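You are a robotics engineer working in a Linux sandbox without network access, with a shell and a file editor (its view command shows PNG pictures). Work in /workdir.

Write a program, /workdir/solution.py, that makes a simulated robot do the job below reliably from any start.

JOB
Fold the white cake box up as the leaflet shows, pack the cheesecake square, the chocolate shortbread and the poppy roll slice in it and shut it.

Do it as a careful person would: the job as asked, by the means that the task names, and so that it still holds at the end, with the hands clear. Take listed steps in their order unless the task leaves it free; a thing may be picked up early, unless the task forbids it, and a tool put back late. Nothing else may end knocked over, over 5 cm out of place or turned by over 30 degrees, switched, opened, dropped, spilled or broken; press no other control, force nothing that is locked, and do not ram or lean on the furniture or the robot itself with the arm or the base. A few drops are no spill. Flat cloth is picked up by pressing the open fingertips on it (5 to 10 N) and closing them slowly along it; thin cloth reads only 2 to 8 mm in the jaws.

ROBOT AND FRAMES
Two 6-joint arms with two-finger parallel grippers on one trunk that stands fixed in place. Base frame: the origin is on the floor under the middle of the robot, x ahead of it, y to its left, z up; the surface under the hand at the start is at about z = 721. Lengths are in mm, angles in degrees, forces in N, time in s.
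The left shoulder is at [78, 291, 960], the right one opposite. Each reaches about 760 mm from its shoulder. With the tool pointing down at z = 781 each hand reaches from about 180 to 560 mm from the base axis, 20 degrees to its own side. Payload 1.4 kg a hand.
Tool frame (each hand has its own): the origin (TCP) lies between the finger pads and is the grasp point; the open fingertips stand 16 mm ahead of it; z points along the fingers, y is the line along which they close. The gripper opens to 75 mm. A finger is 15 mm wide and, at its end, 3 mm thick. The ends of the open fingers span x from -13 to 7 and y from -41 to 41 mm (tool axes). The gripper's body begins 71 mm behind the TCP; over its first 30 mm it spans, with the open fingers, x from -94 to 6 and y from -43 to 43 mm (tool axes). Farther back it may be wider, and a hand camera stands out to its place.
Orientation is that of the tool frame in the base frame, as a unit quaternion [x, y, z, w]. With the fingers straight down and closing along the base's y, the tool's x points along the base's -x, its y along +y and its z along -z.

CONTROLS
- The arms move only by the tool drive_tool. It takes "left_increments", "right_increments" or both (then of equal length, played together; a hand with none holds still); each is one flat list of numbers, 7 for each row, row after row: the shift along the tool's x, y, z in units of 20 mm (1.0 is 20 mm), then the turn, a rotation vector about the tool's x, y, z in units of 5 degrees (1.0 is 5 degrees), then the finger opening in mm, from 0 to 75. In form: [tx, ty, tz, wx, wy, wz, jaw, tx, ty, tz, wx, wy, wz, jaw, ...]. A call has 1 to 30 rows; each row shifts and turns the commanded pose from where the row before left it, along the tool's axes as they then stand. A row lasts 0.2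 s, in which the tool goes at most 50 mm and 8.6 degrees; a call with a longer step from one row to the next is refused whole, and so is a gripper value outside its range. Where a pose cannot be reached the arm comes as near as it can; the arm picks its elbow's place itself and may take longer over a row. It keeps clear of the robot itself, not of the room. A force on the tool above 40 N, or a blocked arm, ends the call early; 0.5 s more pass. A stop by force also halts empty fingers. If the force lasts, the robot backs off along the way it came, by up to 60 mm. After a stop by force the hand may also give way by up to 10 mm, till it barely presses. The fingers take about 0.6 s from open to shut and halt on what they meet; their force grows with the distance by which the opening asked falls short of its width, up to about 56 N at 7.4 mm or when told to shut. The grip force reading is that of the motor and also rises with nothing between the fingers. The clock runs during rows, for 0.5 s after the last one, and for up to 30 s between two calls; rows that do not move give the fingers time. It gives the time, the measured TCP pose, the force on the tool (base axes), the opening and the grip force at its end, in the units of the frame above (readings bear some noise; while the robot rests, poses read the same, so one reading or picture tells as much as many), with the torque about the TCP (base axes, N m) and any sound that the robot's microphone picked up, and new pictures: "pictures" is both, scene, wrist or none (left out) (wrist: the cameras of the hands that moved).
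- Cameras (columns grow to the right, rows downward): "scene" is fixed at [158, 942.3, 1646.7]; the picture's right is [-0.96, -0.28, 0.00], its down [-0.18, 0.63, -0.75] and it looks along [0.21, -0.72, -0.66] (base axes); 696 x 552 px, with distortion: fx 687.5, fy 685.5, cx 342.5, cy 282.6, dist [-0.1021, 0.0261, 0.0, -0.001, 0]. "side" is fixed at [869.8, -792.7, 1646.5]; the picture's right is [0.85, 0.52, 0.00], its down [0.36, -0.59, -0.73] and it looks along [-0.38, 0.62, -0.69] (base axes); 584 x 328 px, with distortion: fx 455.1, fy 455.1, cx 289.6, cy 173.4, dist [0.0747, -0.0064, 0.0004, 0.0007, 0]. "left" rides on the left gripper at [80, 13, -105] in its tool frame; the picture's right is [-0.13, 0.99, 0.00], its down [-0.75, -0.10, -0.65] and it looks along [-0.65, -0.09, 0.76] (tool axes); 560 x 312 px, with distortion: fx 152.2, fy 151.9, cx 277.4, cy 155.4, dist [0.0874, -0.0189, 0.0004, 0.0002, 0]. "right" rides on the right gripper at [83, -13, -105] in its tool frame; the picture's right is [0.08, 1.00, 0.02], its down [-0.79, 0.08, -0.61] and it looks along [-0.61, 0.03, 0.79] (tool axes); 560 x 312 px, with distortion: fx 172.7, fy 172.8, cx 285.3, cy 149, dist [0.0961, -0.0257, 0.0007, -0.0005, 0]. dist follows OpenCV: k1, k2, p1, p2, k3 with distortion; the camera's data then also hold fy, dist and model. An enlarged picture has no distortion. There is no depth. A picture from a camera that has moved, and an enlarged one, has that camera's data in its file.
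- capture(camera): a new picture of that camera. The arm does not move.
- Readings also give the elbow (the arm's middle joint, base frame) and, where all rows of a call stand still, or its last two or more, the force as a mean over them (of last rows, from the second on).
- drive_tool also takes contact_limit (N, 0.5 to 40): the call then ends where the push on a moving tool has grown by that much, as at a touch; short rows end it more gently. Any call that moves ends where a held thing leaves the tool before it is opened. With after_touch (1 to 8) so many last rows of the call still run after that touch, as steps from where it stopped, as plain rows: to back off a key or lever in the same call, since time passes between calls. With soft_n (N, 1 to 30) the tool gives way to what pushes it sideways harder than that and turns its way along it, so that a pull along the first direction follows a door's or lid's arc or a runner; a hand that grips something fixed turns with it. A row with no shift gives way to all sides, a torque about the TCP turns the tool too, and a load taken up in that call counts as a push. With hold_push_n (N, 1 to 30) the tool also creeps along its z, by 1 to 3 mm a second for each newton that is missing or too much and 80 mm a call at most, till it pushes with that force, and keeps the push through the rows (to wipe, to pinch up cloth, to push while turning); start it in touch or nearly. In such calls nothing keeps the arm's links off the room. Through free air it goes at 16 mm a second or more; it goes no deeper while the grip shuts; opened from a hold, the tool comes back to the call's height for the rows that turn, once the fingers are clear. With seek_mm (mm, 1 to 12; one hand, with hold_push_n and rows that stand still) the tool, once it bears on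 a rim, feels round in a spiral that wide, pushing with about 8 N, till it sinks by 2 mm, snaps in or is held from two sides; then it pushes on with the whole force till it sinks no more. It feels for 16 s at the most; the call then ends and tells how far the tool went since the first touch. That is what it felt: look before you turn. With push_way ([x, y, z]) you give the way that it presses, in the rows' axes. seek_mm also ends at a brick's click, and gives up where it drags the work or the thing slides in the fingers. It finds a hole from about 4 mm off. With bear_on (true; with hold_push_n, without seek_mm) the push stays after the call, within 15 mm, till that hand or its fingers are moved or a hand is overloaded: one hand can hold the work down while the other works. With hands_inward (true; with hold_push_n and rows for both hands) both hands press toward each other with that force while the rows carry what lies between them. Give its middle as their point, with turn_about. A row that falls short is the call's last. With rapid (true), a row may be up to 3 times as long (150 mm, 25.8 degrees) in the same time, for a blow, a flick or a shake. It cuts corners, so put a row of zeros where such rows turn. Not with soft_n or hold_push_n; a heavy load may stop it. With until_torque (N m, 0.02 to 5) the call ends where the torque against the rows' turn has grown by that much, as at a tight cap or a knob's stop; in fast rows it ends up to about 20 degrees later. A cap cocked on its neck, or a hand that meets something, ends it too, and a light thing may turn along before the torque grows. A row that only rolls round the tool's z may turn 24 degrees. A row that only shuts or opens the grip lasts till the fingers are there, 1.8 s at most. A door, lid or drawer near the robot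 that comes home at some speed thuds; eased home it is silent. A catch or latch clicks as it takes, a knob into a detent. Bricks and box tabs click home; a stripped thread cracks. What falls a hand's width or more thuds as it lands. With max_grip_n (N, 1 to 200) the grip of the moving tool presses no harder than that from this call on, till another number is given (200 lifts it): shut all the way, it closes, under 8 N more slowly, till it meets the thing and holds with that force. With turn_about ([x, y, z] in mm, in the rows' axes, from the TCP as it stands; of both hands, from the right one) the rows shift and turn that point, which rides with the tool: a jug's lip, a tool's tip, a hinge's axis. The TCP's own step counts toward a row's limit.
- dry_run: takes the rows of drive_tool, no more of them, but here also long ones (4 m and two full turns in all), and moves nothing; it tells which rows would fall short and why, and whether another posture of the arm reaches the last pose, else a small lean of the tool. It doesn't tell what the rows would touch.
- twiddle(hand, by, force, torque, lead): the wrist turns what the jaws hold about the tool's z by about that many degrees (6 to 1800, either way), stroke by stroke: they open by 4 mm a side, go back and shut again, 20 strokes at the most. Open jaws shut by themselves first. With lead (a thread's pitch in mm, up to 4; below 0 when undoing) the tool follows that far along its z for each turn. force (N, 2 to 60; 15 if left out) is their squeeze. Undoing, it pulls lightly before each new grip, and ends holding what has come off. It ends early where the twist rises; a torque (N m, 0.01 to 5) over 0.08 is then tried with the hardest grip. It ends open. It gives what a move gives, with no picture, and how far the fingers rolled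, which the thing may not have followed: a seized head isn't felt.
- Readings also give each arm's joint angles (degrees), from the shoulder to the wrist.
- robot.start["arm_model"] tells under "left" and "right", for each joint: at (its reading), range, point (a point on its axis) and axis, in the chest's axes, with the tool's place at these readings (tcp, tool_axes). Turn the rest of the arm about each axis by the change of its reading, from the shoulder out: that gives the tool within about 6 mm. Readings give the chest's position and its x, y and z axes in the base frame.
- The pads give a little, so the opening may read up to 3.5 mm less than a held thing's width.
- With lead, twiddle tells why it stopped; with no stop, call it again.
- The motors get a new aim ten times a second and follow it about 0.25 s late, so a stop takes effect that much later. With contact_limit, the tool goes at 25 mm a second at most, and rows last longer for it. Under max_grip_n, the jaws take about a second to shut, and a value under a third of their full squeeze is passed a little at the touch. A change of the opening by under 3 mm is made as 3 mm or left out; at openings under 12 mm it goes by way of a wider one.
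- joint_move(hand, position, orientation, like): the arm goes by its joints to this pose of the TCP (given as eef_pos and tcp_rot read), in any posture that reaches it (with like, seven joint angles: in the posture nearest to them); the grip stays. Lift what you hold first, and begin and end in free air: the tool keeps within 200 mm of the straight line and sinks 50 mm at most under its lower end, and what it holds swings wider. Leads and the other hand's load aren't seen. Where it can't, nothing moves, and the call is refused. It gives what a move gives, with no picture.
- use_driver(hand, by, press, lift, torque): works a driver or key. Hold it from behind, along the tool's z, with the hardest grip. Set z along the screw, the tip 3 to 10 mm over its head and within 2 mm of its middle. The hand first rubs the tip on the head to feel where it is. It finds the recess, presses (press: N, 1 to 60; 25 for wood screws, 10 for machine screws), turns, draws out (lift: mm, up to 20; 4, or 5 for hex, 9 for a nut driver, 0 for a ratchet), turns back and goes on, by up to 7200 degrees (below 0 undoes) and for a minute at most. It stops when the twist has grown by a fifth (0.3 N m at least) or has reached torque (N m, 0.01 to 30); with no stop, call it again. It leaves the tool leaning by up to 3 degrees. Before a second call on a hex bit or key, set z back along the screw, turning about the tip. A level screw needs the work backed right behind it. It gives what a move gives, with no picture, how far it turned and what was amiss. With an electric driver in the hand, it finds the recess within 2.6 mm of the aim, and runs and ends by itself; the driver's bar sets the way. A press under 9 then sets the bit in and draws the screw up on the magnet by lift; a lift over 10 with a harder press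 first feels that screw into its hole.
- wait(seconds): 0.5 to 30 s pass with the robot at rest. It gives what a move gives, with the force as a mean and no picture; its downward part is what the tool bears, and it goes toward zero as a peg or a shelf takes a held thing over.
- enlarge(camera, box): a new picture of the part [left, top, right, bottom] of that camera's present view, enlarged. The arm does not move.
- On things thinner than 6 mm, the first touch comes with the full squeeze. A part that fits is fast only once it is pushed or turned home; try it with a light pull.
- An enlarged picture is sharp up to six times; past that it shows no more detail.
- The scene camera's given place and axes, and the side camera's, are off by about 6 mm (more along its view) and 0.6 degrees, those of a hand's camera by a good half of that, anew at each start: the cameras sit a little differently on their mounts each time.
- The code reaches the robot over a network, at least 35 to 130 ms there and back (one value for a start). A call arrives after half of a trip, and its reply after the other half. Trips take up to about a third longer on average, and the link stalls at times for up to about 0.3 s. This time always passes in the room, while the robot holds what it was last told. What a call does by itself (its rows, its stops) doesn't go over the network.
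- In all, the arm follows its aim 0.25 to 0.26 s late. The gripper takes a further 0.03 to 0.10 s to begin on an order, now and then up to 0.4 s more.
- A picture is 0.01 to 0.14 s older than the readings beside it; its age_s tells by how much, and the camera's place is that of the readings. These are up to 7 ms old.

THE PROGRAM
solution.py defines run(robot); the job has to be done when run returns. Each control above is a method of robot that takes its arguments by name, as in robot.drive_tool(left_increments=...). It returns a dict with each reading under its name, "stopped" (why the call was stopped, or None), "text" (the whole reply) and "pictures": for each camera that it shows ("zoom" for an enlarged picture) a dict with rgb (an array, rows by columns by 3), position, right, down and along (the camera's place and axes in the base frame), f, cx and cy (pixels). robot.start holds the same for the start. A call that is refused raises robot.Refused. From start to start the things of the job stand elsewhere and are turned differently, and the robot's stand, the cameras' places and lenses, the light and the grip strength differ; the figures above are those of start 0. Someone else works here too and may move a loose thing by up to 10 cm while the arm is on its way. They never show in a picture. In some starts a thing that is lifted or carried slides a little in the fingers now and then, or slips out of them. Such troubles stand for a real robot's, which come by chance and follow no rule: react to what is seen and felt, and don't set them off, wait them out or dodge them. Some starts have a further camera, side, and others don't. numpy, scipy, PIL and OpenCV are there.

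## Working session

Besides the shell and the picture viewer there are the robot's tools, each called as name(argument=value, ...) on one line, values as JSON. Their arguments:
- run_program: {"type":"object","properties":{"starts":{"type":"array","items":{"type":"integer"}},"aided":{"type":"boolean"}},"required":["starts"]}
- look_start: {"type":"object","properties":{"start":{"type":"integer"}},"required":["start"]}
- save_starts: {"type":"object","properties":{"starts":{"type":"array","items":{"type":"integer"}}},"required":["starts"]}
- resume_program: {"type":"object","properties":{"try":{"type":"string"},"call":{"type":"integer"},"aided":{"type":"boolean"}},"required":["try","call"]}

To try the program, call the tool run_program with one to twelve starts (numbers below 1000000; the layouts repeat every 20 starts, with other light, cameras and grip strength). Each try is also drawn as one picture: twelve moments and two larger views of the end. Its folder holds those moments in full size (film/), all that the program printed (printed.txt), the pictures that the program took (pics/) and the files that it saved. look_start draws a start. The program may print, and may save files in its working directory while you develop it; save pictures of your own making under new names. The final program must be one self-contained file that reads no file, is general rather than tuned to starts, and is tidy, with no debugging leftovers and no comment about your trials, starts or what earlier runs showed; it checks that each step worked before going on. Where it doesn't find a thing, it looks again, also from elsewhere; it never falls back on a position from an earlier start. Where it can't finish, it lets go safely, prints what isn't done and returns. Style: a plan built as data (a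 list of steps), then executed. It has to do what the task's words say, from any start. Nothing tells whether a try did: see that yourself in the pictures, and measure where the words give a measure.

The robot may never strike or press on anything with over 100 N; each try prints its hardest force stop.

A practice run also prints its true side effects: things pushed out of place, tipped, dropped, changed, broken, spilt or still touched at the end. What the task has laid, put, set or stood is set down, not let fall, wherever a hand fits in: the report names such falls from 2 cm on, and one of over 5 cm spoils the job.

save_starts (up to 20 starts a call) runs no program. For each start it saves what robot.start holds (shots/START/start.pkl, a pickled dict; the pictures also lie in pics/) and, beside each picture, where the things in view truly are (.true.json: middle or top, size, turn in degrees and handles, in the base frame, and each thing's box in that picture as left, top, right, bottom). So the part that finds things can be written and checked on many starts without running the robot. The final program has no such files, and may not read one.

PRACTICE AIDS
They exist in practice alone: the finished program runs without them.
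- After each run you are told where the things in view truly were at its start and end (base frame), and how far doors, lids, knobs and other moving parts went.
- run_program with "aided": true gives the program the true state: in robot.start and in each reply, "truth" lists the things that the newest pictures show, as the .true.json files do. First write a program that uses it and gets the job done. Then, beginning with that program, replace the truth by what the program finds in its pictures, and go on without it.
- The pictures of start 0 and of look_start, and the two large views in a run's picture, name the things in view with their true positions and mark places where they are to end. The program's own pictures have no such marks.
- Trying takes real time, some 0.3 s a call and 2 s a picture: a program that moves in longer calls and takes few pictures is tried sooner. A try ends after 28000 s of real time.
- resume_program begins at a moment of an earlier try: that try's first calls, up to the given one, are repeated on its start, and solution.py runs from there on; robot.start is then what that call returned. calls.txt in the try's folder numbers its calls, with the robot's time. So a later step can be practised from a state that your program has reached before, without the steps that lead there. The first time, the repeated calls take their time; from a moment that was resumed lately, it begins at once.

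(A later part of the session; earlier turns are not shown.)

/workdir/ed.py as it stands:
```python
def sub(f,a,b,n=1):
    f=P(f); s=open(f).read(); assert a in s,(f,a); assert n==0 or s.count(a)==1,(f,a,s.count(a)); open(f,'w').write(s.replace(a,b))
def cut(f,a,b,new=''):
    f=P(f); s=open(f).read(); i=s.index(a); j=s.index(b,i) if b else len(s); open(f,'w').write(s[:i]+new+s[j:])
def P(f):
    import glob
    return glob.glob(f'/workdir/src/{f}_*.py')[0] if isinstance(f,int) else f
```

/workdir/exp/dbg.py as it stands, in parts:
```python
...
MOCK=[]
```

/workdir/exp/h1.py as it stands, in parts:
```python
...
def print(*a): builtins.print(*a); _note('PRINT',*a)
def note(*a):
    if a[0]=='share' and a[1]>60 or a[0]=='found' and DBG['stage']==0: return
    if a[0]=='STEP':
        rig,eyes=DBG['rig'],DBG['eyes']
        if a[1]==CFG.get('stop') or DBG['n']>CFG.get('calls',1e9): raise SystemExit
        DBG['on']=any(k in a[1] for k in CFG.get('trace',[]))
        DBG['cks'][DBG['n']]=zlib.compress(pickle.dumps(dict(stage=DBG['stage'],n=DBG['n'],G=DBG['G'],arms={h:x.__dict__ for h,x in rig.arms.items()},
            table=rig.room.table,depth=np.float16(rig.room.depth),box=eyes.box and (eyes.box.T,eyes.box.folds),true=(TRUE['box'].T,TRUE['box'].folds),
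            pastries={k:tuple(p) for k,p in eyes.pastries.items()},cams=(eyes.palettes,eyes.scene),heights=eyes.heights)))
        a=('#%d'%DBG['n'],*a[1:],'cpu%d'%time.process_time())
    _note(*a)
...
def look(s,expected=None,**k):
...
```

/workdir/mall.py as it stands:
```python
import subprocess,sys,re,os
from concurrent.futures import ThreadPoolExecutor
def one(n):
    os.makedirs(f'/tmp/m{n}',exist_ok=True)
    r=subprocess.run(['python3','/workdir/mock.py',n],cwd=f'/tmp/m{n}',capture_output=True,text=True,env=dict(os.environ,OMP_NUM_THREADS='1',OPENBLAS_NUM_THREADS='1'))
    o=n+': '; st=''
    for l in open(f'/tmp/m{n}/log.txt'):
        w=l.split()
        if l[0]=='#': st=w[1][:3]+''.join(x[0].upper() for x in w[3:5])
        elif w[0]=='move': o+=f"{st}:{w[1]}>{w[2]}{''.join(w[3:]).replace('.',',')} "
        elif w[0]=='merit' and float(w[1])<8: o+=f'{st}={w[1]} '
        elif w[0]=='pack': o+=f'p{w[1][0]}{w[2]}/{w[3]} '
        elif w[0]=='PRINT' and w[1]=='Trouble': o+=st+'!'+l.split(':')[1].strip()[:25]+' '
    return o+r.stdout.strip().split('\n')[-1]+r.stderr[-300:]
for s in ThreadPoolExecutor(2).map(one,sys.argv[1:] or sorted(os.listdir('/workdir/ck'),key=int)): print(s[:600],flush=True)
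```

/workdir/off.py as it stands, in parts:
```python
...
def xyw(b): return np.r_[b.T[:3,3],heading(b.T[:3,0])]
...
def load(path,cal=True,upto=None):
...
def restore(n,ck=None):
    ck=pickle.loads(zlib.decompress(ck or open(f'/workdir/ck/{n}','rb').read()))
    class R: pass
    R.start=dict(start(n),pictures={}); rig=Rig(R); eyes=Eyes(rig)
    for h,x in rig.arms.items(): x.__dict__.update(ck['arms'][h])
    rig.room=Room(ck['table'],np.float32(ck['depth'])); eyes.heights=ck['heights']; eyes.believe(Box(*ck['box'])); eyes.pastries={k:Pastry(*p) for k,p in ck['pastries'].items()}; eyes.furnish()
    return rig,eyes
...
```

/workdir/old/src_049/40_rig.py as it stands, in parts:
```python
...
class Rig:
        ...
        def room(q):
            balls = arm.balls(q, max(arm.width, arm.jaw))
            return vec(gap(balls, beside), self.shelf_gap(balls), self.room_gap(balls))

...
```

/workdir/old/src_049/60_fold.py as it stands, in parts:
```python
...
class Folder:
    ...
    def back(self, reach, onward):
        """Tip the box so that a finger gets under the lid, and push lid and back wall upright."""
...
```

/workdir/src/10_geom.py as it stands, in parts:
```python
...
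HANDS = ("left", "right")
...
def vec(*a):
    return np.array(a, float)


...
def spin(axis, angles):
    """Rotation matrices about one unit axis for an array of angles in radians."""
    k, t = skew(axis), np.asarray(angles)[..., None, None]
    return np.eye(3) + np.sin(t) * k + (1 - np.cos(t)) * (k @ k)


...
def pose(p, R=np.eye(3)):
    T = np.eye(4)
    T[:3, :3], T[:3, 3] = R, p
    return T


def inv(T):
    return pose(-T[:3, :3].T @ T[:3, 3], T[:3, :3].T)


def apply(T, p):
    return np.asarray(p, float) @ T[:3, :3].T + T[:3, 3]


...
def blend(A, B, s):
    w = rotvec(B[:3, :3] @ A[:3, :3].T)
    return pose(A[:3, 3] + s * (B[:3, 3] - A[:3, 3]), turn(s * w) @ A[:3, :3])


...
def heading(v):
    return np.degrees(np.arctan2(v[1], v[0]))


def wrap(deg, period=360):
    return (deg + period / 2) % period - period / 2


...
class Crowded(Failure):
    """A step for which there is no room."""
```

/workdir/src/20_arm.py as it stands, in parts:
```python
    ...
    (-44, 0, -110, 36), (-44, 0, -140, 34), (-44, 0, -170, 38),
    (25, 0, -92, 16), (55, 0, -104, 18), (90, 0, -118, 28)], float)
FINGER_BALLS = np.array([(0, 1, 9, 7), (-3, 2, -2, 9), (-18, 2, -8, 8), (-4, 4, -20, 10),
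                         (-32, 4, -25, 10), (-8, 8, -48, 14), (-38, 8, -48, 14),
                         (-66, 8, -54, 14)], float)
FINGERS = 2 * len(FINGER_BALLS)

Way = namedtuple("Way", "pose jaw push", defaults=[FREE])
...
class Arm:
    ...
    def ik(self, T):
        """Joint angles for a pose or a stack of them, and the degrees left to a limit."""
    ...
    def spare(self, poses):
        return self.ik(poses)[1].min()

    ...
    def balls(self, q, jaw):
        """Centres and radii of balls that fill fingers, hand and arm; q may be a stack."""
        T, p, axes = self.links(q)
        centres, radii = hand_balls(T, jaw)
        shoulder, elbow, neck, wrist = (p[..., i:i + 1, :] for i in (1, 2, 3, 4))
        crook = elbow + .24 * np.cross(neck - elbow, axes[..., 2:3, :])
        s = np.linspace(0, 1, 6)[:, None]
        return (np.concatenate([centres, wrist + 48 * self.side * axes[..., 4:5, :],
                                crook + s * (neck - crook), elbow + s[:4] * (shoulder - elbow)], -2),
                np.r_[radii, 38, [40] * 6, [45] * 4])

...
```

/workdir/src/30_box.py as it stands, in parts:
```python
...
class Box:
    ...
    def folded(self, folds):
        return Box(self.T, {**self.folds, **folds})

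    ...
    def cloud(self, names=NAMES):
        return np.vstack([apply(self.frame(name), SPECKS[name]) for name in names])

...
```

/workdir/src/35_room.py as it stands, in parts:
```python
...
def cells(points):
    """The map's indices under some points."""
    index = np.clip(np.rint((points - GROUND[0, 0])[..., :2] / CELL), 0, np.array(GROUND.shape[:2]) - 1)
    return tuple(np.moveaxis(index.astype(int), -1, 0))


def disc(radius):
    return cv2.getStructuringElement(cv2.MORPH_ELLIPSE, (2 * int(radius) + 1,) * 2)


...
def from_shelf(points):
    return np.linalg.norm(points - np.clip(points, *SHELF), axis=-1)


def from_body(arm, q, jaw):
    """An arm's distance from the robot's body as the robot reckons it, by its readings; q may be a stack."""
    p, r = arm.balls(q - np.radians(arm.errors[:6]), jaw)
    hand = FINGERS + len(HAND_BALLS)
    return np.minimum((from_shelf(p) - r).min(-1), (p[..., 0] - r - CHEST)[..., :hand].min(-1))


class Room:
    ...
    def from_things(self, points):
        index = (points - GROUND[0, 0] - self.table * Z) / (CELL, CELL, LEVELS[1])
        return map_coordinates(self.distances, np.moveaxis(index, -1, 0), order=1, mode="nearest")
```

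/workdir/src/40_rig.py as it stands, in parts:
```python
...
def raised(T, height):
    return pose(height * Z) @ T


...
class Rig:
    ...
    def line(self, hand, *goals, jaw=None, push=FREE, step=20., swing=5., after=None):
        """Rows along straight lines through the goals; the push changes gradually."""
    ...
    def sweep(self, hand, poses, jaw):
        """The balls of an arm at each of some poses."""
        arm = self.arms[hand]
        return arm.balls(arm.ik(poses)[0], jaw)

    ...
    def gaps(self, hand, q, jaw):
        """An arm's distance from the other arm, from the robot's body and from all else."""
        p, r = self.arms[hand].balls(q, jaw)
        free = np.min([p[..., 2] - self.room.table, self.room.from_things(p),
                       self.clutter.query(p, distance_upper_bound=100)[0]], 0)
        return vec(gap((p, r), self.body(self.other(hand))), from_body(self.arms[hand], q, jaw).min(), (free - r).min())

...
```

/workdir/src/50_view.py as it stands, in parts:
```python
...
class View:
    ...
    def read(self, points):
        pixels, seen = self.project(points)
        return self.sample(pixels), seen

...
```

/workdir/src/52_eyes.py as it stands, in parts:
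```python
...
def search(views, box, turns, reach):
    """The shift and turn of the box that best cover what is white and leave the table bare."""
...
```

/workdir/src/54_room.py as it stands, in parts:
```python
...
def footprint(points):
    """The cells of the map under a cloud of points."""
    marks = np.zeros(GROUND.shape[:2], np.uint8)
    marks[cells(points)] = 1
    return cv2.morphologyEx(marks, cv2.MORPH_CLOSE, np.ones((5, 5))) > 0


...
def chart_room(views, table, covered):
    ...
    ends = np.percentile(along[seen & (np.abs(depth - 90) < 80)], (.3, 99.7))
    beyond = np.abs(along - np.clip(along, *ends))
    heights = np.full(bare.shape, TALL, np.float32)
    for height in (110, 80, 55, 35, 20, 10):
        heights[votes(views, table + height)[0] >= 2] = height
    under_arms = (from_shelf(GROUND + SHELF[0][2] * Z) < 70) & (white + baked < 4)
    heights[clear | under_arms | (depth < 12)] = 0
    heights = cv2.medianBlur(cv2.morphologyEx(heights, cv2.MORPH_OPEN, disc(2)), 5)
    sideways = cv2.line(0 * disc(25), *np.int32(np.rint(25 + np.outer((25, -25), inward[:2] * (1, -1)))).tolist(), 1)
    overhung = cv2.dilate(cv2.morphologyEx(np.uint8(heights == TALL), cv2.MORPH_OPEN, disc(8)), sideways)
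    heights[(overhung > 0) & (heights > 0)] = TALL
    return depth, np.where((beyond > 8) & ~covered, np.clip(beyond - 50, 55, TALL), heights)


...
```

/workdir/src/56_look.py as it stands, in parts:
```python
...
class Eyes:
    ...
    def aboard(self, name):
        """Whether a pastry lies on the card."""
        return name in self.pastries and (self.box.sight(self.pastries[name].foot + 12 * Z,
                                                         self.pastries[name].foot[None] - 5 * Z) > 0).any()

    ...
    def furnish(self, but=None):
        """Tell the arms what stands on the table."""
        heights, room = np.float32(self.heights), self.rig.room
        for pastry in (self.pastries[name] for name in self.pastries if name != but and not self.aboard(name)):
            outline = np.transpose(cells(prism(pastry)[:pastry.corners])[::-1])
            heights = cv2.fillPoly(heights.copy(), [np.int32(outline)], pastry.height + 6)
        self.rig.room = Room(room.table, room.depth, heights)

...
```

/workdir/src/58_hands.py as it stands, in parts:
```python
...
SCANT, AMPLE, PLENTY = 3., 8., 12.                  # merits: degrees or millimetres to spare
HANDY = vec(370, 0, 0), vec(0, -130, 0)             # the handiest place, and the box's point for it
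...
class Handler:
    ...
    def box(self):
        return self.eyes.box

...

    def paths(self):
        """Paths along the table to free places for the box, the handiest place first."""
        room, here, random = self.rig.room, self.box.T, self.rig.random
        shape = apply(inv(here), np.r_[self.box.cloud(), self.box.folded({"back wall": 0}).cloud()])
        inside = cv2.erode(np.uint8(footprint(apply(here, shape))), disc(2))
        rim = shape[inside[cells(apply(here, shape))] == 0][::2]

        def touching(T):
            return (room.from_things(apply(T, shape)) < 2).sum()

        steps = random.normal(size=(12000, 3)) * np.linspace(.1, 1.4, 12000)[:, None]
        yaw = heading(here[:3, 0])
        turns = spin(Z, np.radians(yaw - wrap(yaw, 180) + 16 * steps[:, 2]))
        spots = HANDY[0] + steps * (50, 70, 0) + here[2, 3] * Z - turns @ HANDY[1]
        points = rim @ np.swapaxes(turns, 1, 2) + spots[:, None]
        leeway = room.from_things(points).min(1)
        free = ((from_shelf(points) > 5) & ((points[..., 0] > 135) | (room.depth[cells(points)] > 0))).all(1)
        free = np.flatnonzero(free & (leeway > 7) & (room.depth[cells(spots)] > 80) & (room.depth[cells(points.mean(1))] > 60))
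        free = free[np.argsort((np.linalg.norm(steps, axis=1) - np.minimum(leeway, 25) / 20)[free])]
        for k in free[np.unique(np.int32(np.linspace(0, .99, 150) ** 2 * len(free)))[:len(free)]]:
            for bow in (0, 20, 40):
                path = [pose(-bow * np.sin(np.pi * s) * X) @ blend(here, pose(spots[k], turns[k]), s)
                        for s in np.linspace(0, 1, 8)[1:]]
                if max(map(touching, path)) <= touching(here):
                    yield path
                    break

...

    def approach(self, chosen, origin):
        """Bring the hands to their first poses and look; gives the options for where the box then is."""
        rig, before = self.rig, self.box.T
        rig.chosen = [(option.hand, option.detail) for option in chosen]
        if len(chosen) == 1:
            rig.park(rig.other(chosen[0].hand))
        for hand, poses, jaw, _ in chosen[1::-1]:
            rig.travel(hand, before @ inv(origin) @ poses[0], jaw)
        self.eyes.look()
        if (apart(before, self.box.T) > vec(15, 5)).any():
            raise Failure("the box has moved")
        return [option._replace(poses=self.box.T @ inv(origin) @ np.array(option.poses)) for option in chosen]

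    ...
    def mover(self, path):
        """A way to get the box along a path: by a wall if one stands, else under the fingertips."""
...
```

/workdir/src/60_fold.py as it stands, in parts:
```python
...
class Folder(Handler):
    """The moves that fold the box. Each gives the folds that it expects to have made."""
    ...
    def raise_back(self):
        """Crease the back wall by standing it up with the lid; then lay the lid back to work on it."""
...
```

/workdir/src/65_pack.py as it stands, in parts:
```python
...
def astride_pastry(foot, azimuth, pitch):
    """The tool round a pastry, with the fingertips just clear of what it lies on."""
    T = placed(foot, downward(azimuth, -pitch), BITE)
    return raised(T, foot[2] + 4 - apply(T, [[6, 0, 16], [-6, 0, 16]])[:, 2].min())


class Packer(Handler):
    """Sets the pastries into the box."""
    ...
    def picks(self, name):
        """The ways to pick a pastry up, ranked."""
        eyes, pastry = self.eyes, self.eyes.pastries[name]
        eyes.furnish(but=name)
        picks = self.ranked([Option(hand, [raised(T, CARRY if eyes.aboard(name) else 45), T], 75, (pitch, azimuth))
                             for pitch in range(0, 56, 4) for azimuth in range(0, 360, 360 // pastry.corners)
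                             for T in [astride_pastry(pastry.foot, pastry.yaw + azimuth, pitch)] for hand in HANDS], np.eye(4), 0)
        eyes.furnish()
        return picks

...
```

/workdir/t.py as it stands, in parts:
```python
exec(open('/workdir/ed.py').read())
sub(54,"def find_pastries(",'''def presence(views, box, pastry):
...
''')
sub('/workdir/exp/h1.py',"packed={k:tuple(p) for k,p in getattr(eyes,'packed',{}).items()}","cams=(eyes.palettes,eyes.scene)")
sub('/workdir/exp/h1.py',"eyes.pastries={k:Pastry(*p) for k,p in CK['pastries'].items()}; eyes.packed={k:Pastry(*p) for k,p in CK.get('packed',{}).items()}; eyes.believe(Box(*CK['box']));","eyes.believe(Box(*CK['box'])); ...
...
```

View /workdir/pics/m.png

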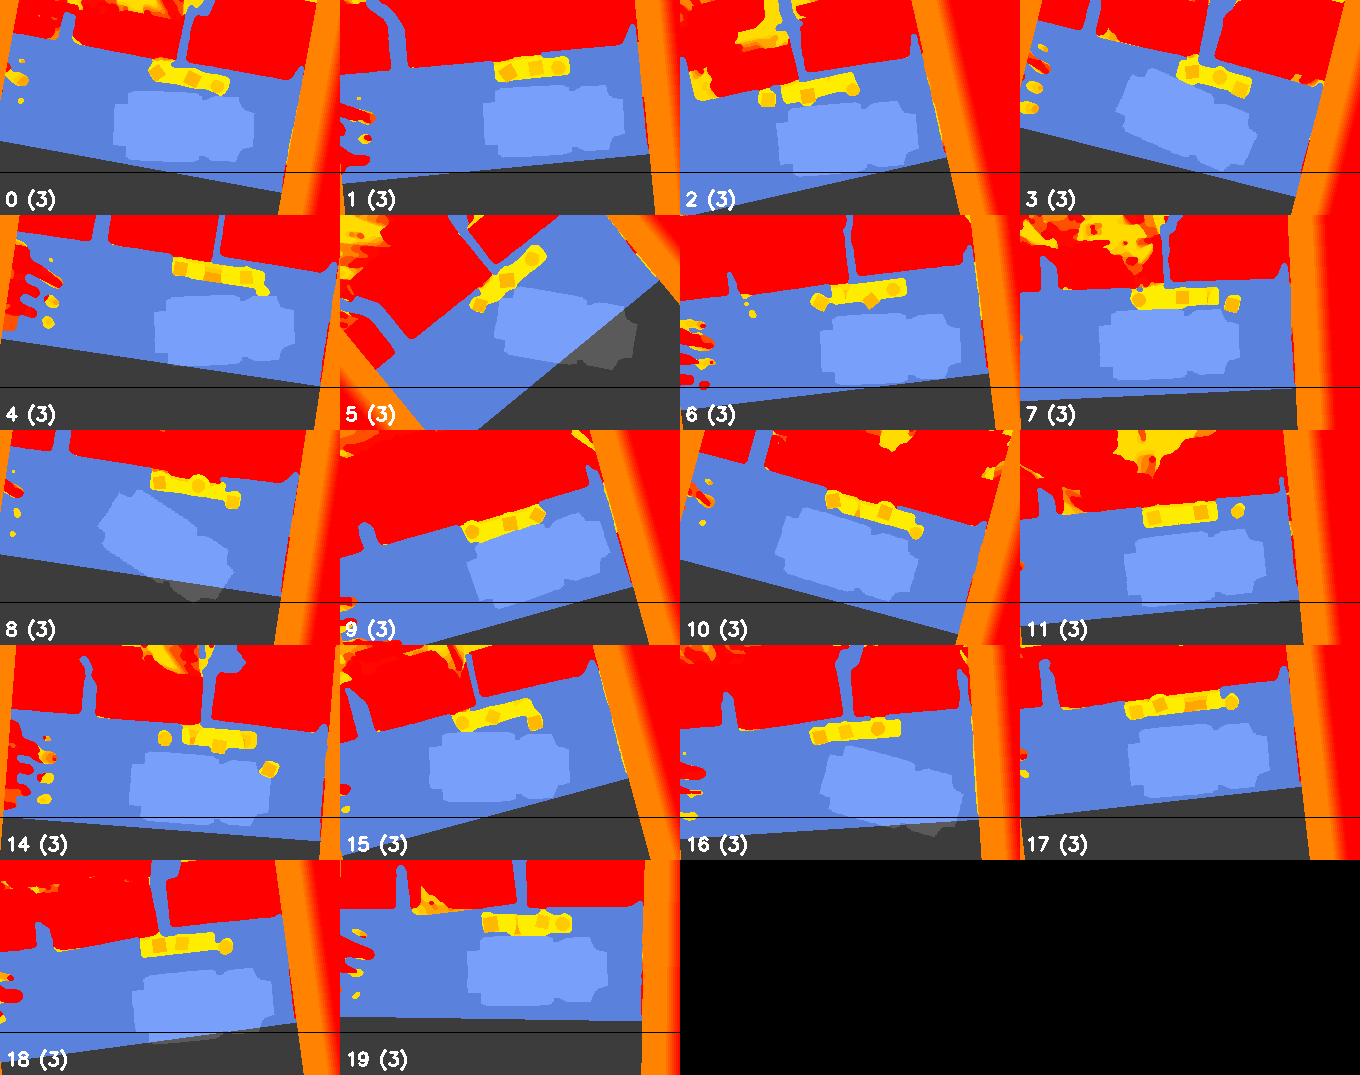

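```bash
cd /workdir && python3 - <<'E'
exec(open('/workdir/ed.py').read())
sub(54,"cv2.line(0 * disc(25), *np.int32(np.rint(25 + np.outer((25, -25),","cv2.line(0 * disc(45), *np.int32(np.rint(45 + np.outer((45, -45),")
sub('mall.py',"o+=f'p{w[1][0]}{w[2]}/{w[3]} '","o+=f'p{w[1][0]}{w[2][1:]}{w[4]} '\n        elif w[0]=='aside': o+=' '.join(w)+' '")
E
OMP_NUM_THREADS=1 python3 mkck3.py; ./mk 'calls=1200' && time python3 mall.py | sed -E 's/\[[^]]*,\]//g; s/\.0//g' | cut -c1-330
```

```text
13 FileNotFoundError(2, 'No such file or directory')
0: turFB:7.6>11.1 turNB:4.2>11.9 raiBW:3>11.9 priNW:3>12 pl44,36 pl24,16 pr24,24 calls 387 sim 824 cpu 34
1: priNS:4>12 pl36,36 pr28,16 pr24,24 calls 365 sim 798 cpu 11
2: priNS:3>11.2 turNB:3>11.9 raiBW:3>9.8 priNW:3>12 pl4,4 pl32,8 pl4,4 shuLC:3>9.9 calls 388 sim 788 cpu 41
3: raiBW:3>12 priNW:3>12 pl28,28 pr0,0 pr28,28 calls 368 sim 781 cpu 13
4: turFF:6.3>12 turFB:6.8>11.3 priNW:3>12 pacCS:5.6>13.5 pl44,36 pr24,20 pr24,24 calls 387 sim 816 cpu 19
5: priNS:3.6>12 turFF:3>12 rolFW:4.6>12 turFB:3>11.5 turNB:7.2>11.6 priNW:3>12 pl24,24 pl24,16 pacPR!there is no room for it pacPR!there is no room for it pacPR!there is no room for it pacPR!there is no room for it pacPR!there is no room for it pacPR!there is no room for it pacPR!there is no room for it calls 372 sim 761 cpu 62
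6: priNS:3>12 raiBW:6.5>12 pl20,20 pl24,12 pr24,24 calls 372 sim 796 cpu 14
7: priFW:4>12 priNW:3>12 pr16,16 pl24,20 pl32,32 shuLC:3>10 calls 377 sim 809 cpu 17
8: priFS:7.8>12 priNS:3>11.8 creNS:5.6>11.5 turFB:5.3>11.4 raiBW:3>11.5 priNW:3>12 pl44,36 pr12,12 pl48,40 shuLC:7.4>10 calls 410 sim 882 cpu 25
9: priFS:4.7>11.8 priNS:3>9.7 turFF:6.7>12 turNF:3>12 rolFW:3.6>11.2 turNB:3>11.7 raiBW:3>4 raiBW:4>7 raiBW=7 priNW:3>12 pacCS:3>11 pr40,36 pr36,0 pl40,40 shuLC:3>6.9 shuLC=6.9 calls 439 sim 902 cpu 48
10: raiBW:3>12 priNW:3>11.3 priFO:4.8>12 pacCS:6.2>11.2 pl44,36 pacCS:3>11.1 pl44,8 pr24,24 calls 392 sim 819 cpu 22
11: priNS:3>11.2 raiBW!there is no room for it aside chocolate shortbread left [460. 440. 721.7] raiBW:3>3.9 raiBW=3.9 priNW:3>12 pl32,32 pl24,12 pr24,24 shuLC:3>10 calls 397 sim 815 cpu 24
13: turFB:3.3>11.5 turNB:5.6>12 raiBW:4>11.6 priNW:3>12 pr24,24 pacCS:3>11 pr28,28 pl48,40 calls 392 sim 825 cpu 21
14: priNS:3>12 turNB:3>12 raiBW!there is no room for it aside chocolate shortbread right [ 440. -360. 718.6] raiBW:3>11 priFW:3>12 priNW:3>8.5 pr16,16 pr16,16 pl20,20 calls 410 sim 845 cpu 23
15: priNW:3>12 pr24,24 pl16,16 pl36,36 shuLC:3>10 calls 368 sim 779 cpu 16
16: priNS:3>12 priNW:3>12 pl20,20 pl24,12 pl32,32 calls 368 sim 782 cpu 14
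17: turFB:3>11.5 raiBW:3>8.2 priFW:7.3>12 priNW:3>12 creNW:5.5>12 pacCS:3>11.9 pl44,36 pl32,8 pr32,32 shuLC:3>10 calls 410 sim 861 cpu 27
18: priNS:3>12 turFF:3.9>12 turNB:4.1>11.9 raiBW:3>11.4 priFW:6.1>12 priNW:3>12 pl36,36 pl20,12 pr24,24 calls 398 sim 812 cpu 36
19: priFS:6>12 priNS:3>12 turFB:4.1>11.5 pl24,24 pr36,12 pr24,24 calls 376 sim 810 cpu 15
real	4m5.684s
user	7m22.327s
sys	0m34.105s
```

```bash
cd /workdir && cat > t1.py <<'E'
from off import *
class Stop(Exception): pass
def at(n,title):
    c=pickle.load(open(f'/tmp/m{n}/d.pkl','rb'))['cks']; k=next(int(l.split()[0][1:]) for l in open(f'/tmp/m{n}/log.txt') if l[0]=='#' and title in l)
    return restore(n,c[k])
if __name__=='__main__':
  for n in (11,9):
    rig,eyes=at(n,'raise'); F=Folder(rig,eyes); print(xyw(eyes.box))
    def arrange(rate,moves=3):
        t0=time.time(); P=list(F.paths()); t1=time.time(); R=[(rate(p[-1],0)[0],p) for p in P]; print(len(P),t1-t0,time.time()-t1)
        for m,p in sorted(R,key=by_merit)[::-1][:4]: print(round(m,1),p[-1][:2,3],round(heading(p[-1][:3,0])),bool(F.mover(p)))
        raise Stop
    F.arrange=arrange
    try: F.raise_back()
    except Stop: pass
  rig,eyes=at(5,'poppy'); P=Packer(rig,eyes); n='poppy roll slice'; print(eyes.pastries[n]); print([(round(m,1),o.hand,o.detail) for m,o,_ in P.picks(n)][:8])
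  p=eyes.pastries[n]; eyes.furnish(but=n)
  for hand in HANDS:
    for pitch in (44,48,52,56,60):
      a=rig.arms[hand]; S=[(round(a.spare([raised(T,45),T]),1),az,round(min(rig.gaps(hand,a.ik([T])[0],75)[2],99),1),round((rig.room.from_things(b[0])-b[1]).min(),1)) for az in range(-36,54,9) for T in [astride_pastry(p.foot,az,-pitch)] for b in [rig.sweep(hand,[T],75)]]
      S2=[(round(a.spare([raised(T,45),T]),1),az,round((b[0][0,FINGERS:,2]-b[1][FINGERS:]-rig.room.table).min(),1),round((rig.room.from_things(b[0])-b[1]).min(),1)) for az in range(144,234,9) for T in [astride_pastry(p.foot,az,pitch)] for b in [rig.sweep(hand,[T],75)]]
      print(hand,pitch,np.array(sorted(S2)[-2:]).ravel())
E
python3 t1.py | cut -c1-250
```

```text
[358.3 139.  721.5  -0.7]
148 1.8812603950500488 0.4290354251861572
3.8 [330.2 251.8] 4 True
0 [254.9  38. ] 23 False
0 [256.9 138.1] 26 False
0 [254.   48.7] 19 False
[349.9  59.8 726.9  17.2]
144 1.9277851581573486 0.37371277809143066
1.2 [305.3 205.5] 2 True
0 [286.3  -8.5] 24 True
0 [235.3 136.8] 28 False
0 [315.1  -0.2] -8 True
Pastry(foot=array([681.7,  -9.5, 721.8]), yaw=np.float64(-4.702870941199222), width=np.float64(54.40412943867707), height=np.float64(17.631545849828655), corners=20)
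[]
left 44 [ -7.3 162.   15.6   7.7  -6.7 153.   15.5   7.7]
left 48 [ -1.6 162.    4.5   7.4  -1.  153.    4.4   7.3]
left 52 [  3.4 162.   -6.7   7.    4.1 153.   -6.7   1.7]
left 56 [  7.9 162.  -17.7   6.9   8.7 153.  -17.7  -4.9]
left 60 [ 11.9 162.  -28.7   6.7  12.7 153.  -28.7  -8. ]
right 44 [ -3.9 198.   15.3   7.5  -3.5 207.   15.3   7.5]
right 48 [  1.8 198.    4.2   7.1   2.3 207.    4.2   7.1]
right 52 [  6.9 198.   -6.7   7.    7.3 207.   -6.7   7. ]
right 56 [ 11.4 198.  -17.7   6.9  11.9 207.  -17.7   6.9]
right 60 [ 15.4 198.  -28.7   6.7  15.9 207.  -28.7   6.7]
```

```bash
cd /workdir && python3 - <<'E'
exec(open('/workdir/ed.py').read())
cut(58,"    def paths(","    def approach(",'''    def plan_view(self):
        """The points of the box in its own frame, with the lid also laid back."""
        return apply(inv(self.box.T), np.r_[self.box.cloud(), self.box.folded({"back wall": 0}).cloud()])

    def places(self):
        """Some free places for the box, the handiest first."""
        room, here, shape = self.rig.room, self.box.T, self.plan_view()
        inside = cv2.erode(np.uint8(footprint(apply(here, shape))), disc(2))
        rim = shape[inside[cells(apply(here, shape))] == 0][::2]
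        steps = self.rig.random.normal(size=(4000, 3)) * np.linspace(.1, 1.3, 4000)[:, None]
        yaw = heading(here[:3, 0])
        turns = spin(Z, np.radians(yaw - wrap(yaw, 180) + 14 * steps[:, 2]))
        spots = HANDY[0] + steps * (45, 75, 0) + here[2, 3] * Z - turns @ HANDY[1]
        points = rim @ np.swapaxes(turns, 1, 2) + spots[:, None]
        leeway = room.from_things(points).min(1)
        free = ((from_shelf(points) > 5) & ((points[..., 0] > 135) | (room.depth[cells(points)] > 0))).all(1)
        free = np.flatnonzero(free & (leeway > 5) & (room.depth[cells(spots)] > 80) & (room.depth[cells(points.mean(1))] > 60))
        free = free[np.argsort((np.linalg.norm(steps, axis=1) - np.minimum(leeway, 25) / 30)[free])]
        return [pose(spots[k], turns[k]) for k in free[np.unique(np.int32(np.linspace(0, .99, 150) ** 2 * len(free)))[:len(free)]]]

    def path_to(self, place):
        """A path along the table on which the box pushes nothing, or None."""
        here, shape = self.box.T, self.plan_view()

        def touching(T):
            return (self.rig.room.from_things(apply(T, shape)) < 2).sum()

        for bow in (0, 20, 40):
            path = [pose(-bow * np.sin(np.pi * s) * X) @ blend(here, place, s) for s in np.linspace(0, 1, 8)[1:]]
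            if max(map(touching, path)) <= touching(here):
                return path

    def better(self, rate, least):
        """A move of the box to a place where rate(place, least) finds more room, or None."""
        move = None
        for enough in AMPLE + vec(3, 0, -1, -1, -2, -2, -3, -3):
            if move and least > enough or not move and least > enough + 1.5:
                break
            for place in self.places():
                worth, way = rate(place, least)
                path = way and self.path_to(place)
                mover = path and self.mover(path)
                if mover:
                    move, least = mover, worth
                    if worth > max(enough, AMPLE):
                        break
        note("better", least)
        return move

    def arrange(self, rate, moves=3):
        """Move the box till there is ample room for some work; gives what is chosen for it."""
        for moves_left in range(moves, -1, -1):
            merit, choice = rate(self.box.T, SCANT)
            move = merit < AMPLE and moves_left and self.better(rate, merit + 1.5 * bool(choice))
            if not move:
                break
            move()
            note("move", merit, xyw(self.box)[[0, 1, 3]].round())
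            self.eyes.look()
        if not choice:
            raise Crowded("there is no room for it")
        note("merit", merit)
        return choice

''')
sub(20,"(90, 0, -118, 28)]","(89, -11, -116, 22), (89, 11, -116, 22)]")
sub(65,"for pitch in range(0, 56, 4) for azimuth in range","for pitch in (*range(0, 40, 4), *range(40, 56, 2)) for azimuth in range")
sub('mall.py','''        elif w[0]=='move': o+=f"{st}:{w[1]}>{w[2]}{''.join(w[3:]).replace('.',',')} "''','''        elif w[0]=='better': b=w[1]
        elif w[0]=='move': o+=f"{st}:{w[1]}>{b} "''')
sub('exp/h1.py',"a[0]=='share' and a[1]>60 or","a[0]=='share' and a[1]>45 or a[0]=='better' and not MOCK or")
E
cat > t2.py <<'E'
from t1 import *
rig,eyes=at(5,'poppy'); P=Packer(rig,eyes); n='poppy roll slice'; print([(round(m,1),o.hand,o.detail) for m,o,_ in P.picks(n)][:8],eyes.aboard(n))
p=eyes.pastries[n]; a=rig.arms['right']; T=astride_pastry(p.foot,198,50); eyes.furnish(but=n); q=a.ik([raised(T,45),T])[0]; b,r=a.balls(q,75); print(np.degrees(q),from_body(a,q,75),(rig.room.from_things(b)-r).min(1),rig.room.depth[cells(b)][:,:FINGERS].min())
E
python3 t2.py;  ./mk 'calls=1200' && time python3 mall.py 5 9 11 14 | sed -E 's/\.0//g' | cut -c1-330
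```

```text
[(np.float64(4.2), 'right', (50, 216)), (np.float64(1.8), 'right', (50, 198))] False
[[26.4 76.5 38.2 15.6 96.4  5.4]
 [26.4 82.  37.4 10.9 96.4  5.4]] [13.8  3.9] [45.9  7.1] 338.5
5: priNS:3.6>12 turFF:3>12 rolFW:6.3>12 turFB:3>11.4 priNW:3>11.7 pl24,24 pl28,28 pr50,40 calls 394 sim 827 cpu 14
9: priFS:4.7>11.8 priNS:3>12 turFF:3.5>12 turNF:3>9 turNB:3>9.7 raiBW:3>8.7 priNW:3>12 pacCS:3.2>12.3 pr42,36 pacCS:3>11.3 pr36,0 pl46,40 shuLC:3>8.1 calls 431 sim 898 cpu 31
11: priNS:3>12 raiBW:3>8.9 priFW:5.2>12 pl32,32 pl28,12 pr24,24 shuLC:3>10 calls 381 sim 786 cpu 13
14: priNS:3>12 turNB:3>12 raiBW:3>10.4 priFW:4.9>11.5 priNW:3>10 pacCS:3>14.9 pr4,4 pr8,4 pl24,24 calls 398 sim 836 cpu 16
real	0m44.581s
user	1m11.235s
sys	0m3.279s
```

```bash
cd /workdir && python3 - <<'E'
exec(open('/workdir/ed.py').read())
sub(35,"(from_shelf(p) - r).min(-1)","(from_shelf(p) - r)[..., :-UPPER_ARM].min(-1)")
sub(20,"FINGERS = 2 * len(FINGER_BALLS)\n","FINGERS, UPPER_ARM = 2 * len(FINGER_BALLS), 4       # how many of an arm's balls, the first and the last\n")
sub(20,"s[:4]","s[:UPPER_ARM]")
sub(20,"[45] * 4","[45] * UPPER_ARM")
E
./mk 'calls=1100' && python3 mall.py 5 | sed -E 's/\.0//g' | cut -c1-330
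```

```text
5: priNS:3.6>12 turFF:3>12 rolFW:6.3>12 turFB:3>11.4 priNW:3>11.7 pl24,24 pl28,28 pr50,40 calls 394 sim 827 cpu 14Traceback (most recent call last):
  File "<stdin>", line 4, in <module>
  File "<string>", line 2, in sub
AssertionError: ('/workdir/src/20_arm.py', 's[:4]', 2)
```

run_program(starts=[62,65], aided=true)

```text
start 62: the program ran to its end; ended at 1361 s after 911 calls; force stops 1, the hardest at 40 N; side effects: none; picture: runs/058_start62/film.png
truly, at the start (base frame, mm): white cake box middle [308.0, 171.0, 714.0], turned -174.0 degrees; cheesecake square middle [480.0, 250.0, 727.0], turned 11.0 degrees; white cake box inside top [308.0, 169.0, 715.0], turned -174.0 degrees; chocolate shortbread middle [465.0, 411.0, 722.0], turned 90.0 degrees; poppy roll slice middle [507.0, 70.0, 725.0], turned -1.0 degrees; white cake box back wall middle [319.0, 55.0, 714.0], turned to -0.0 degrees (shut 90.0, open 0.0); white cake box lid middle [330.0, -56.0, 714.0], turned to 0.0 degrees (shut 90.0, open 0.0); white cake box right back ear middle [208.0, 45.0, 714.0], turned to 0.0 degrees (shut 90.0, open 0.0); white cake box right lid wing middle [228.0, -70.0, 714.0], turned to 0.0 degrees (shut 90.0, open 0.0); white cake box left lid wing middle [434.0, -50.0, 714.0], turned to 0.0 degrees (shut 90.0, open 0.0); white cake box left back ear middle [430.0, 67.0, 714.0], turned to 0.0 degrees (shut 90.0, open 0.0); white cake box right side middle [196.0, 160.0, 714.0], turned to 0.0 degrees (shut 90.0, open 0.0); white cake box lid flap middle [341.0, -163.0, 714.0], turned to 0.0 degrees (shut 90.0, open 0.0); white cake box inner wall middle [291.0, 342.0, 714.0], turned to -0.0 degrees (shut 90.0, open 0.0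); white cake box wall top middle [294.0, 314.0, 714.0], turned to -0.0 degrees (shut 90.0, open 0.0); white cake box left side middle [420.0, 182.0, 714.0], turned to 0.0 degrees (shut 90.0, open 0.0)
truly, at the end (base frame, mm): white cake box middle [337.0, 212.0, 714.0], turned -174.0 degrees; cheesecake square middle [371.0, 180.0, 727.0], turned 96.0 degrees; white cake box inside top [337.0, 211.0, 715.0], turned -174.0 degrees; poppy roll slice middle [332.0, 243.0, 725.0], turned 18.0 degrees; white cake box wall top middle [328.0, 299.0, 766.0], turned to 88.9 degrees (shut 90.0, open 0.0); white cake box lid flap middle [329.0, 293.0, 745.0], turned to 87.9 degrees (shut 90.0, open 0.0); white cake box front wall middle [328.0, 301.0, 740.0], turned to 89.5 degrees (shut 90.0, open 0.0); white cake box inner wall middle [329.0, 296.0, 740.0], turned to 90.3 degrees (shut 90.0, open 0.0); fork middle [351.0, -408.0, 759.0], turned 13.0 degrees; white cake box lid middle [338.0, 206.0, 766.0], turned to 91.8 degrees (shut 90.0, open 0.0); white cake box left front ear middle [384.0, 305.0, 739.0], turned to 89.6 degrees (shut 90.0, open 0.0); white cake box right lid wing middle [258.0, 202.0, 746.0], turned to 97.0 degrees (shut 90.0, open 0.0); white cake box right side middle [252.0, 203.0, 740.0], turned to 90.1 degrees (shut 90.0, open 0.0); white cake box left lid wing middle [416.0, 218.0, 746.0], turned to 98.0 degrees (shut 90.0, open 0.0); white cake box left side middle [422.0, 221.0, 740.0], turned to 90.8 degrees (shut 90.0, open 0.0); white cake box right back ear middle [288.0, 119.0, 739.0], turned to 89.5 degrees (shut 90.0, open 0.0)
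truly, parts that move: white cake box back wall turns from 90 (shut) to 0 (open) degrees: -0 at the start, -4.1 to 90.5 on the way, 87.7 at the end; white cake box lid turns from 90 (shut) to 0 (open) degrees: 0 at the start, -2.9 to 91.8 on the way, 91.8 at the end; white cake box right back ear turns from 90 (shut) to 0 (open) degrees: 0 at the start, -15.3 to 158.5 on the way, 89.5 at the end; white cake box right lid wing turns from 90 (shut) to 0 (open) degrees: 0 at the start, 0 to 165.4 on the way, 97 at the end; white cake box left lid wing turns from 90 (shut) to 0 (open) degrees: 0 at the start, 0 to 167.7 on the way, 98 at the end; white cake box left back ear turns from 90 (shut) to 0 (open) degrees: 0 at the start, -27.4 to 159.3 on the way, 89.5 at the end; white cake box right side turns from 90 (shut) to 0 (open) degrees: 0 at the start, 0 to 145.1 on the way, 90.1 at the end; white cake box lid flap turns from 90 (shut) to 0 (open) degrees: 0 at the start, 0 to 120.1 on the way, 87.9 at the end
Trouble on trying to prise the flap off the table: stopped in row 16 (right hand): the force on the tool passed its limit at 40 N (the readings are from after the stop); the commanded pose is now the measured one
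Trouble on trying to shut the lid: the lid has not come up
Trouble on trying to shut the lid: the lid has not come up
Trouble on trying to shut the lid: there is no room for it
Stopped, since 4 tries to shut the lid have failed. Not done: shut the lid

start 65: the program ran to its end; ended at 1368 s after 817 calls; force stops 0; side effects: none; picture: runs/058_start65/film.png
truly, at the start (base frame, mm): white cake box middle [418.0, -66.0, 721.0], turned 171.0 degrees; cheesecake square middle [598.0, 92.0, 734.0], turned -85.0 degrees; white cake box inside top [418.0, -67.0, 722.0], turned 171.0 degrees; chocolate shortbread middle [497.0, 199.0, 730.0], turned 73.0 degrees; poppy roll slice middle [683.0, -8.0, 733.0], turned -28.0 degrees; white cake box right front ear middle [326.0, 66.0, 721.0], turned to -0.0 degrees (shut 90.0, open 0.0); white cake box inner wall middle [445.0, 104.0, 721.0], turned to -0.0 degrees (shut 90.0, open 0.0); white cake box wall top middle [441.0, 76.0, 721.0], turned to -0.0 degrees (shut 90.0, open 0.0); white cake box right back ear middle [290.0, -162.0, 721.0], turned to 0.0 degrees (shut 90.0, open 0.0); white cake box front wall middle [437.0, 48.0, 721.0], turned to -0.0 degrees (shut 90.0, open 0.0); white cake box right side middle [308.0, -49.0, 721.0], turned to 0.0 degrees (shut 90.0, open 0.0); white cake box back wall middle [400.0, -180.0, 721.0], turned to -0.0 degrees (shut 90.0, open 0.0); white cake box right lid wing middle [280.0, -279.0, 721.0], turned to 0.0 degrees (shut 90.0, open 0.0); white cake box lid middle [383.0, -291.0, 721.0], turned to -0.0 degrees (shut 90.0, open 0.0); leaflet middle [559.0, 371.0, 853.0], turned 130.0 degrees; white cake box left front ear middle [547.0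, 31.0, 721.0], turned to -0.0 degrees (shut 90.0, open 0.0)
truly, at the end (base frame, mm): white cake box middle [253.0, 150.0, 721.0], turned -161.0 degrees; cheesecake square middle [301.0, 129.0, 734.0], turned -72.0 degrees; white cake box inside top [254.0, 149.0, 722.0], turned -161.0 degrees; chocolate shortbread middle [572.0, -20.0, 730.0], turned 65.0 degrees; poppy roll slice middle [683.0, -8.0, 733.0], turned -28.0 degrees; white cake box wall top middle [225.0, 233.0, 773.0], turned to 86.5 degrees (shut 90.0, open 0.0); white cake box left front ear middle [279.0, 251.0, 746.0], turned to 89.6 degrees (shut 90.0, open 0.0); white cake box front wall middle [225.0, 235.0, 747.0], turned to 89.5 degrees (shut 90.0, open 0.0); white cake box inner wall middle [226.0, 231.0, 748.0], turned to 92.7 degrees (shut 90.0, open 0.0); white cake box right front ear middle [172.0, 215.0, 746.0], turned to 89.6 degrees (shut 90.0, open 0.0); white cake box left side middle [335.0, 178.0, 747.0], turned to 90.4 degrees (shut 90.0, open 0.0); white cake box lid flap middle [356.0, -153.0, 754.0], turned to 67.0 degrees (shut 90.0, open 0.0); white cake box right side middle [172.0, 123.0, 747.0], turned to 90.8 degrees (shut 90.0, open 0.0); white cake box right lid wing middle [252.0, -93.0, 748.0], turned to 98.7 degrees (shut 90.0, open 0.0); white cake box left back ear middle [336.0, 87.0, 746.0], turned to 92.6 degrees (shut 90.0, open 0.0); leaflet middle [559.0, 371.0, 853.0], turned 130.0 degrees
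truly, parts that move: white cake box right front ear turns from 90 (shut) to 0 (open) degrees: -0 at the start, -17.1 to 159.4 on the way, 89.6 at the end; white cake box inner wall turns from 90 (shut) to 0 (open) degrees: -0 at the start, -0 to 107.3 on the way, 92.7 at the end; white cake box wall top turns from 90 (shut) to 0 (open) degrees: -0 at the start, -0 to 101.7 on the way, 86.5 at the end; white cake box right back ear turns from 90 (shut) to 0 (open) degrees: 0 at the start, -17.6 to 159.6 on the way, 92.5 at the end; white cake box front wall turns from 90 (shut) to 0 (open) degrees: -0 at the start, -0 to 90.5 on the way, 89.5 at the end; white cake box right side turns from 90 (shut) to 0 (open) degrees: 0 at the start, 0 to 148.4 on the way, 90.8 at the end; white cake box back wall turns from 90 (shut) to 0 (open) degrees: -0 at the start, -6.5 to 0.5 on the way, -0 at the end; white cake box right lid wing turns from 90 (shut) to 0 (open) degrees: 0 at the start, 0 to 168 on the way, 98.7 at the end
Trouble on trying to pack the chocolate shortbread: there is no room for it
Trouble on trying to pack the chocolate shortbread: there is no room for it
Trouble on trying to pack the chocolate shortbread: there is no room for it
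Trouble on trying to pack the chocolate shortbread: there is no room for it
Trouble on trying to pack the chocolate shortbread: there is no room for it
Trouble on trying to pack the chocolate shortbread: there is no room for it
Trouble on trying to pack the chocolate shortbread: there is no room for it
Stopped, since 7 tries to pack the chocolate shortbread have failed. Not done: pack the cheesecake square; pack the chocolate shortbread; pack the poppy roll slice; shut the lid
```

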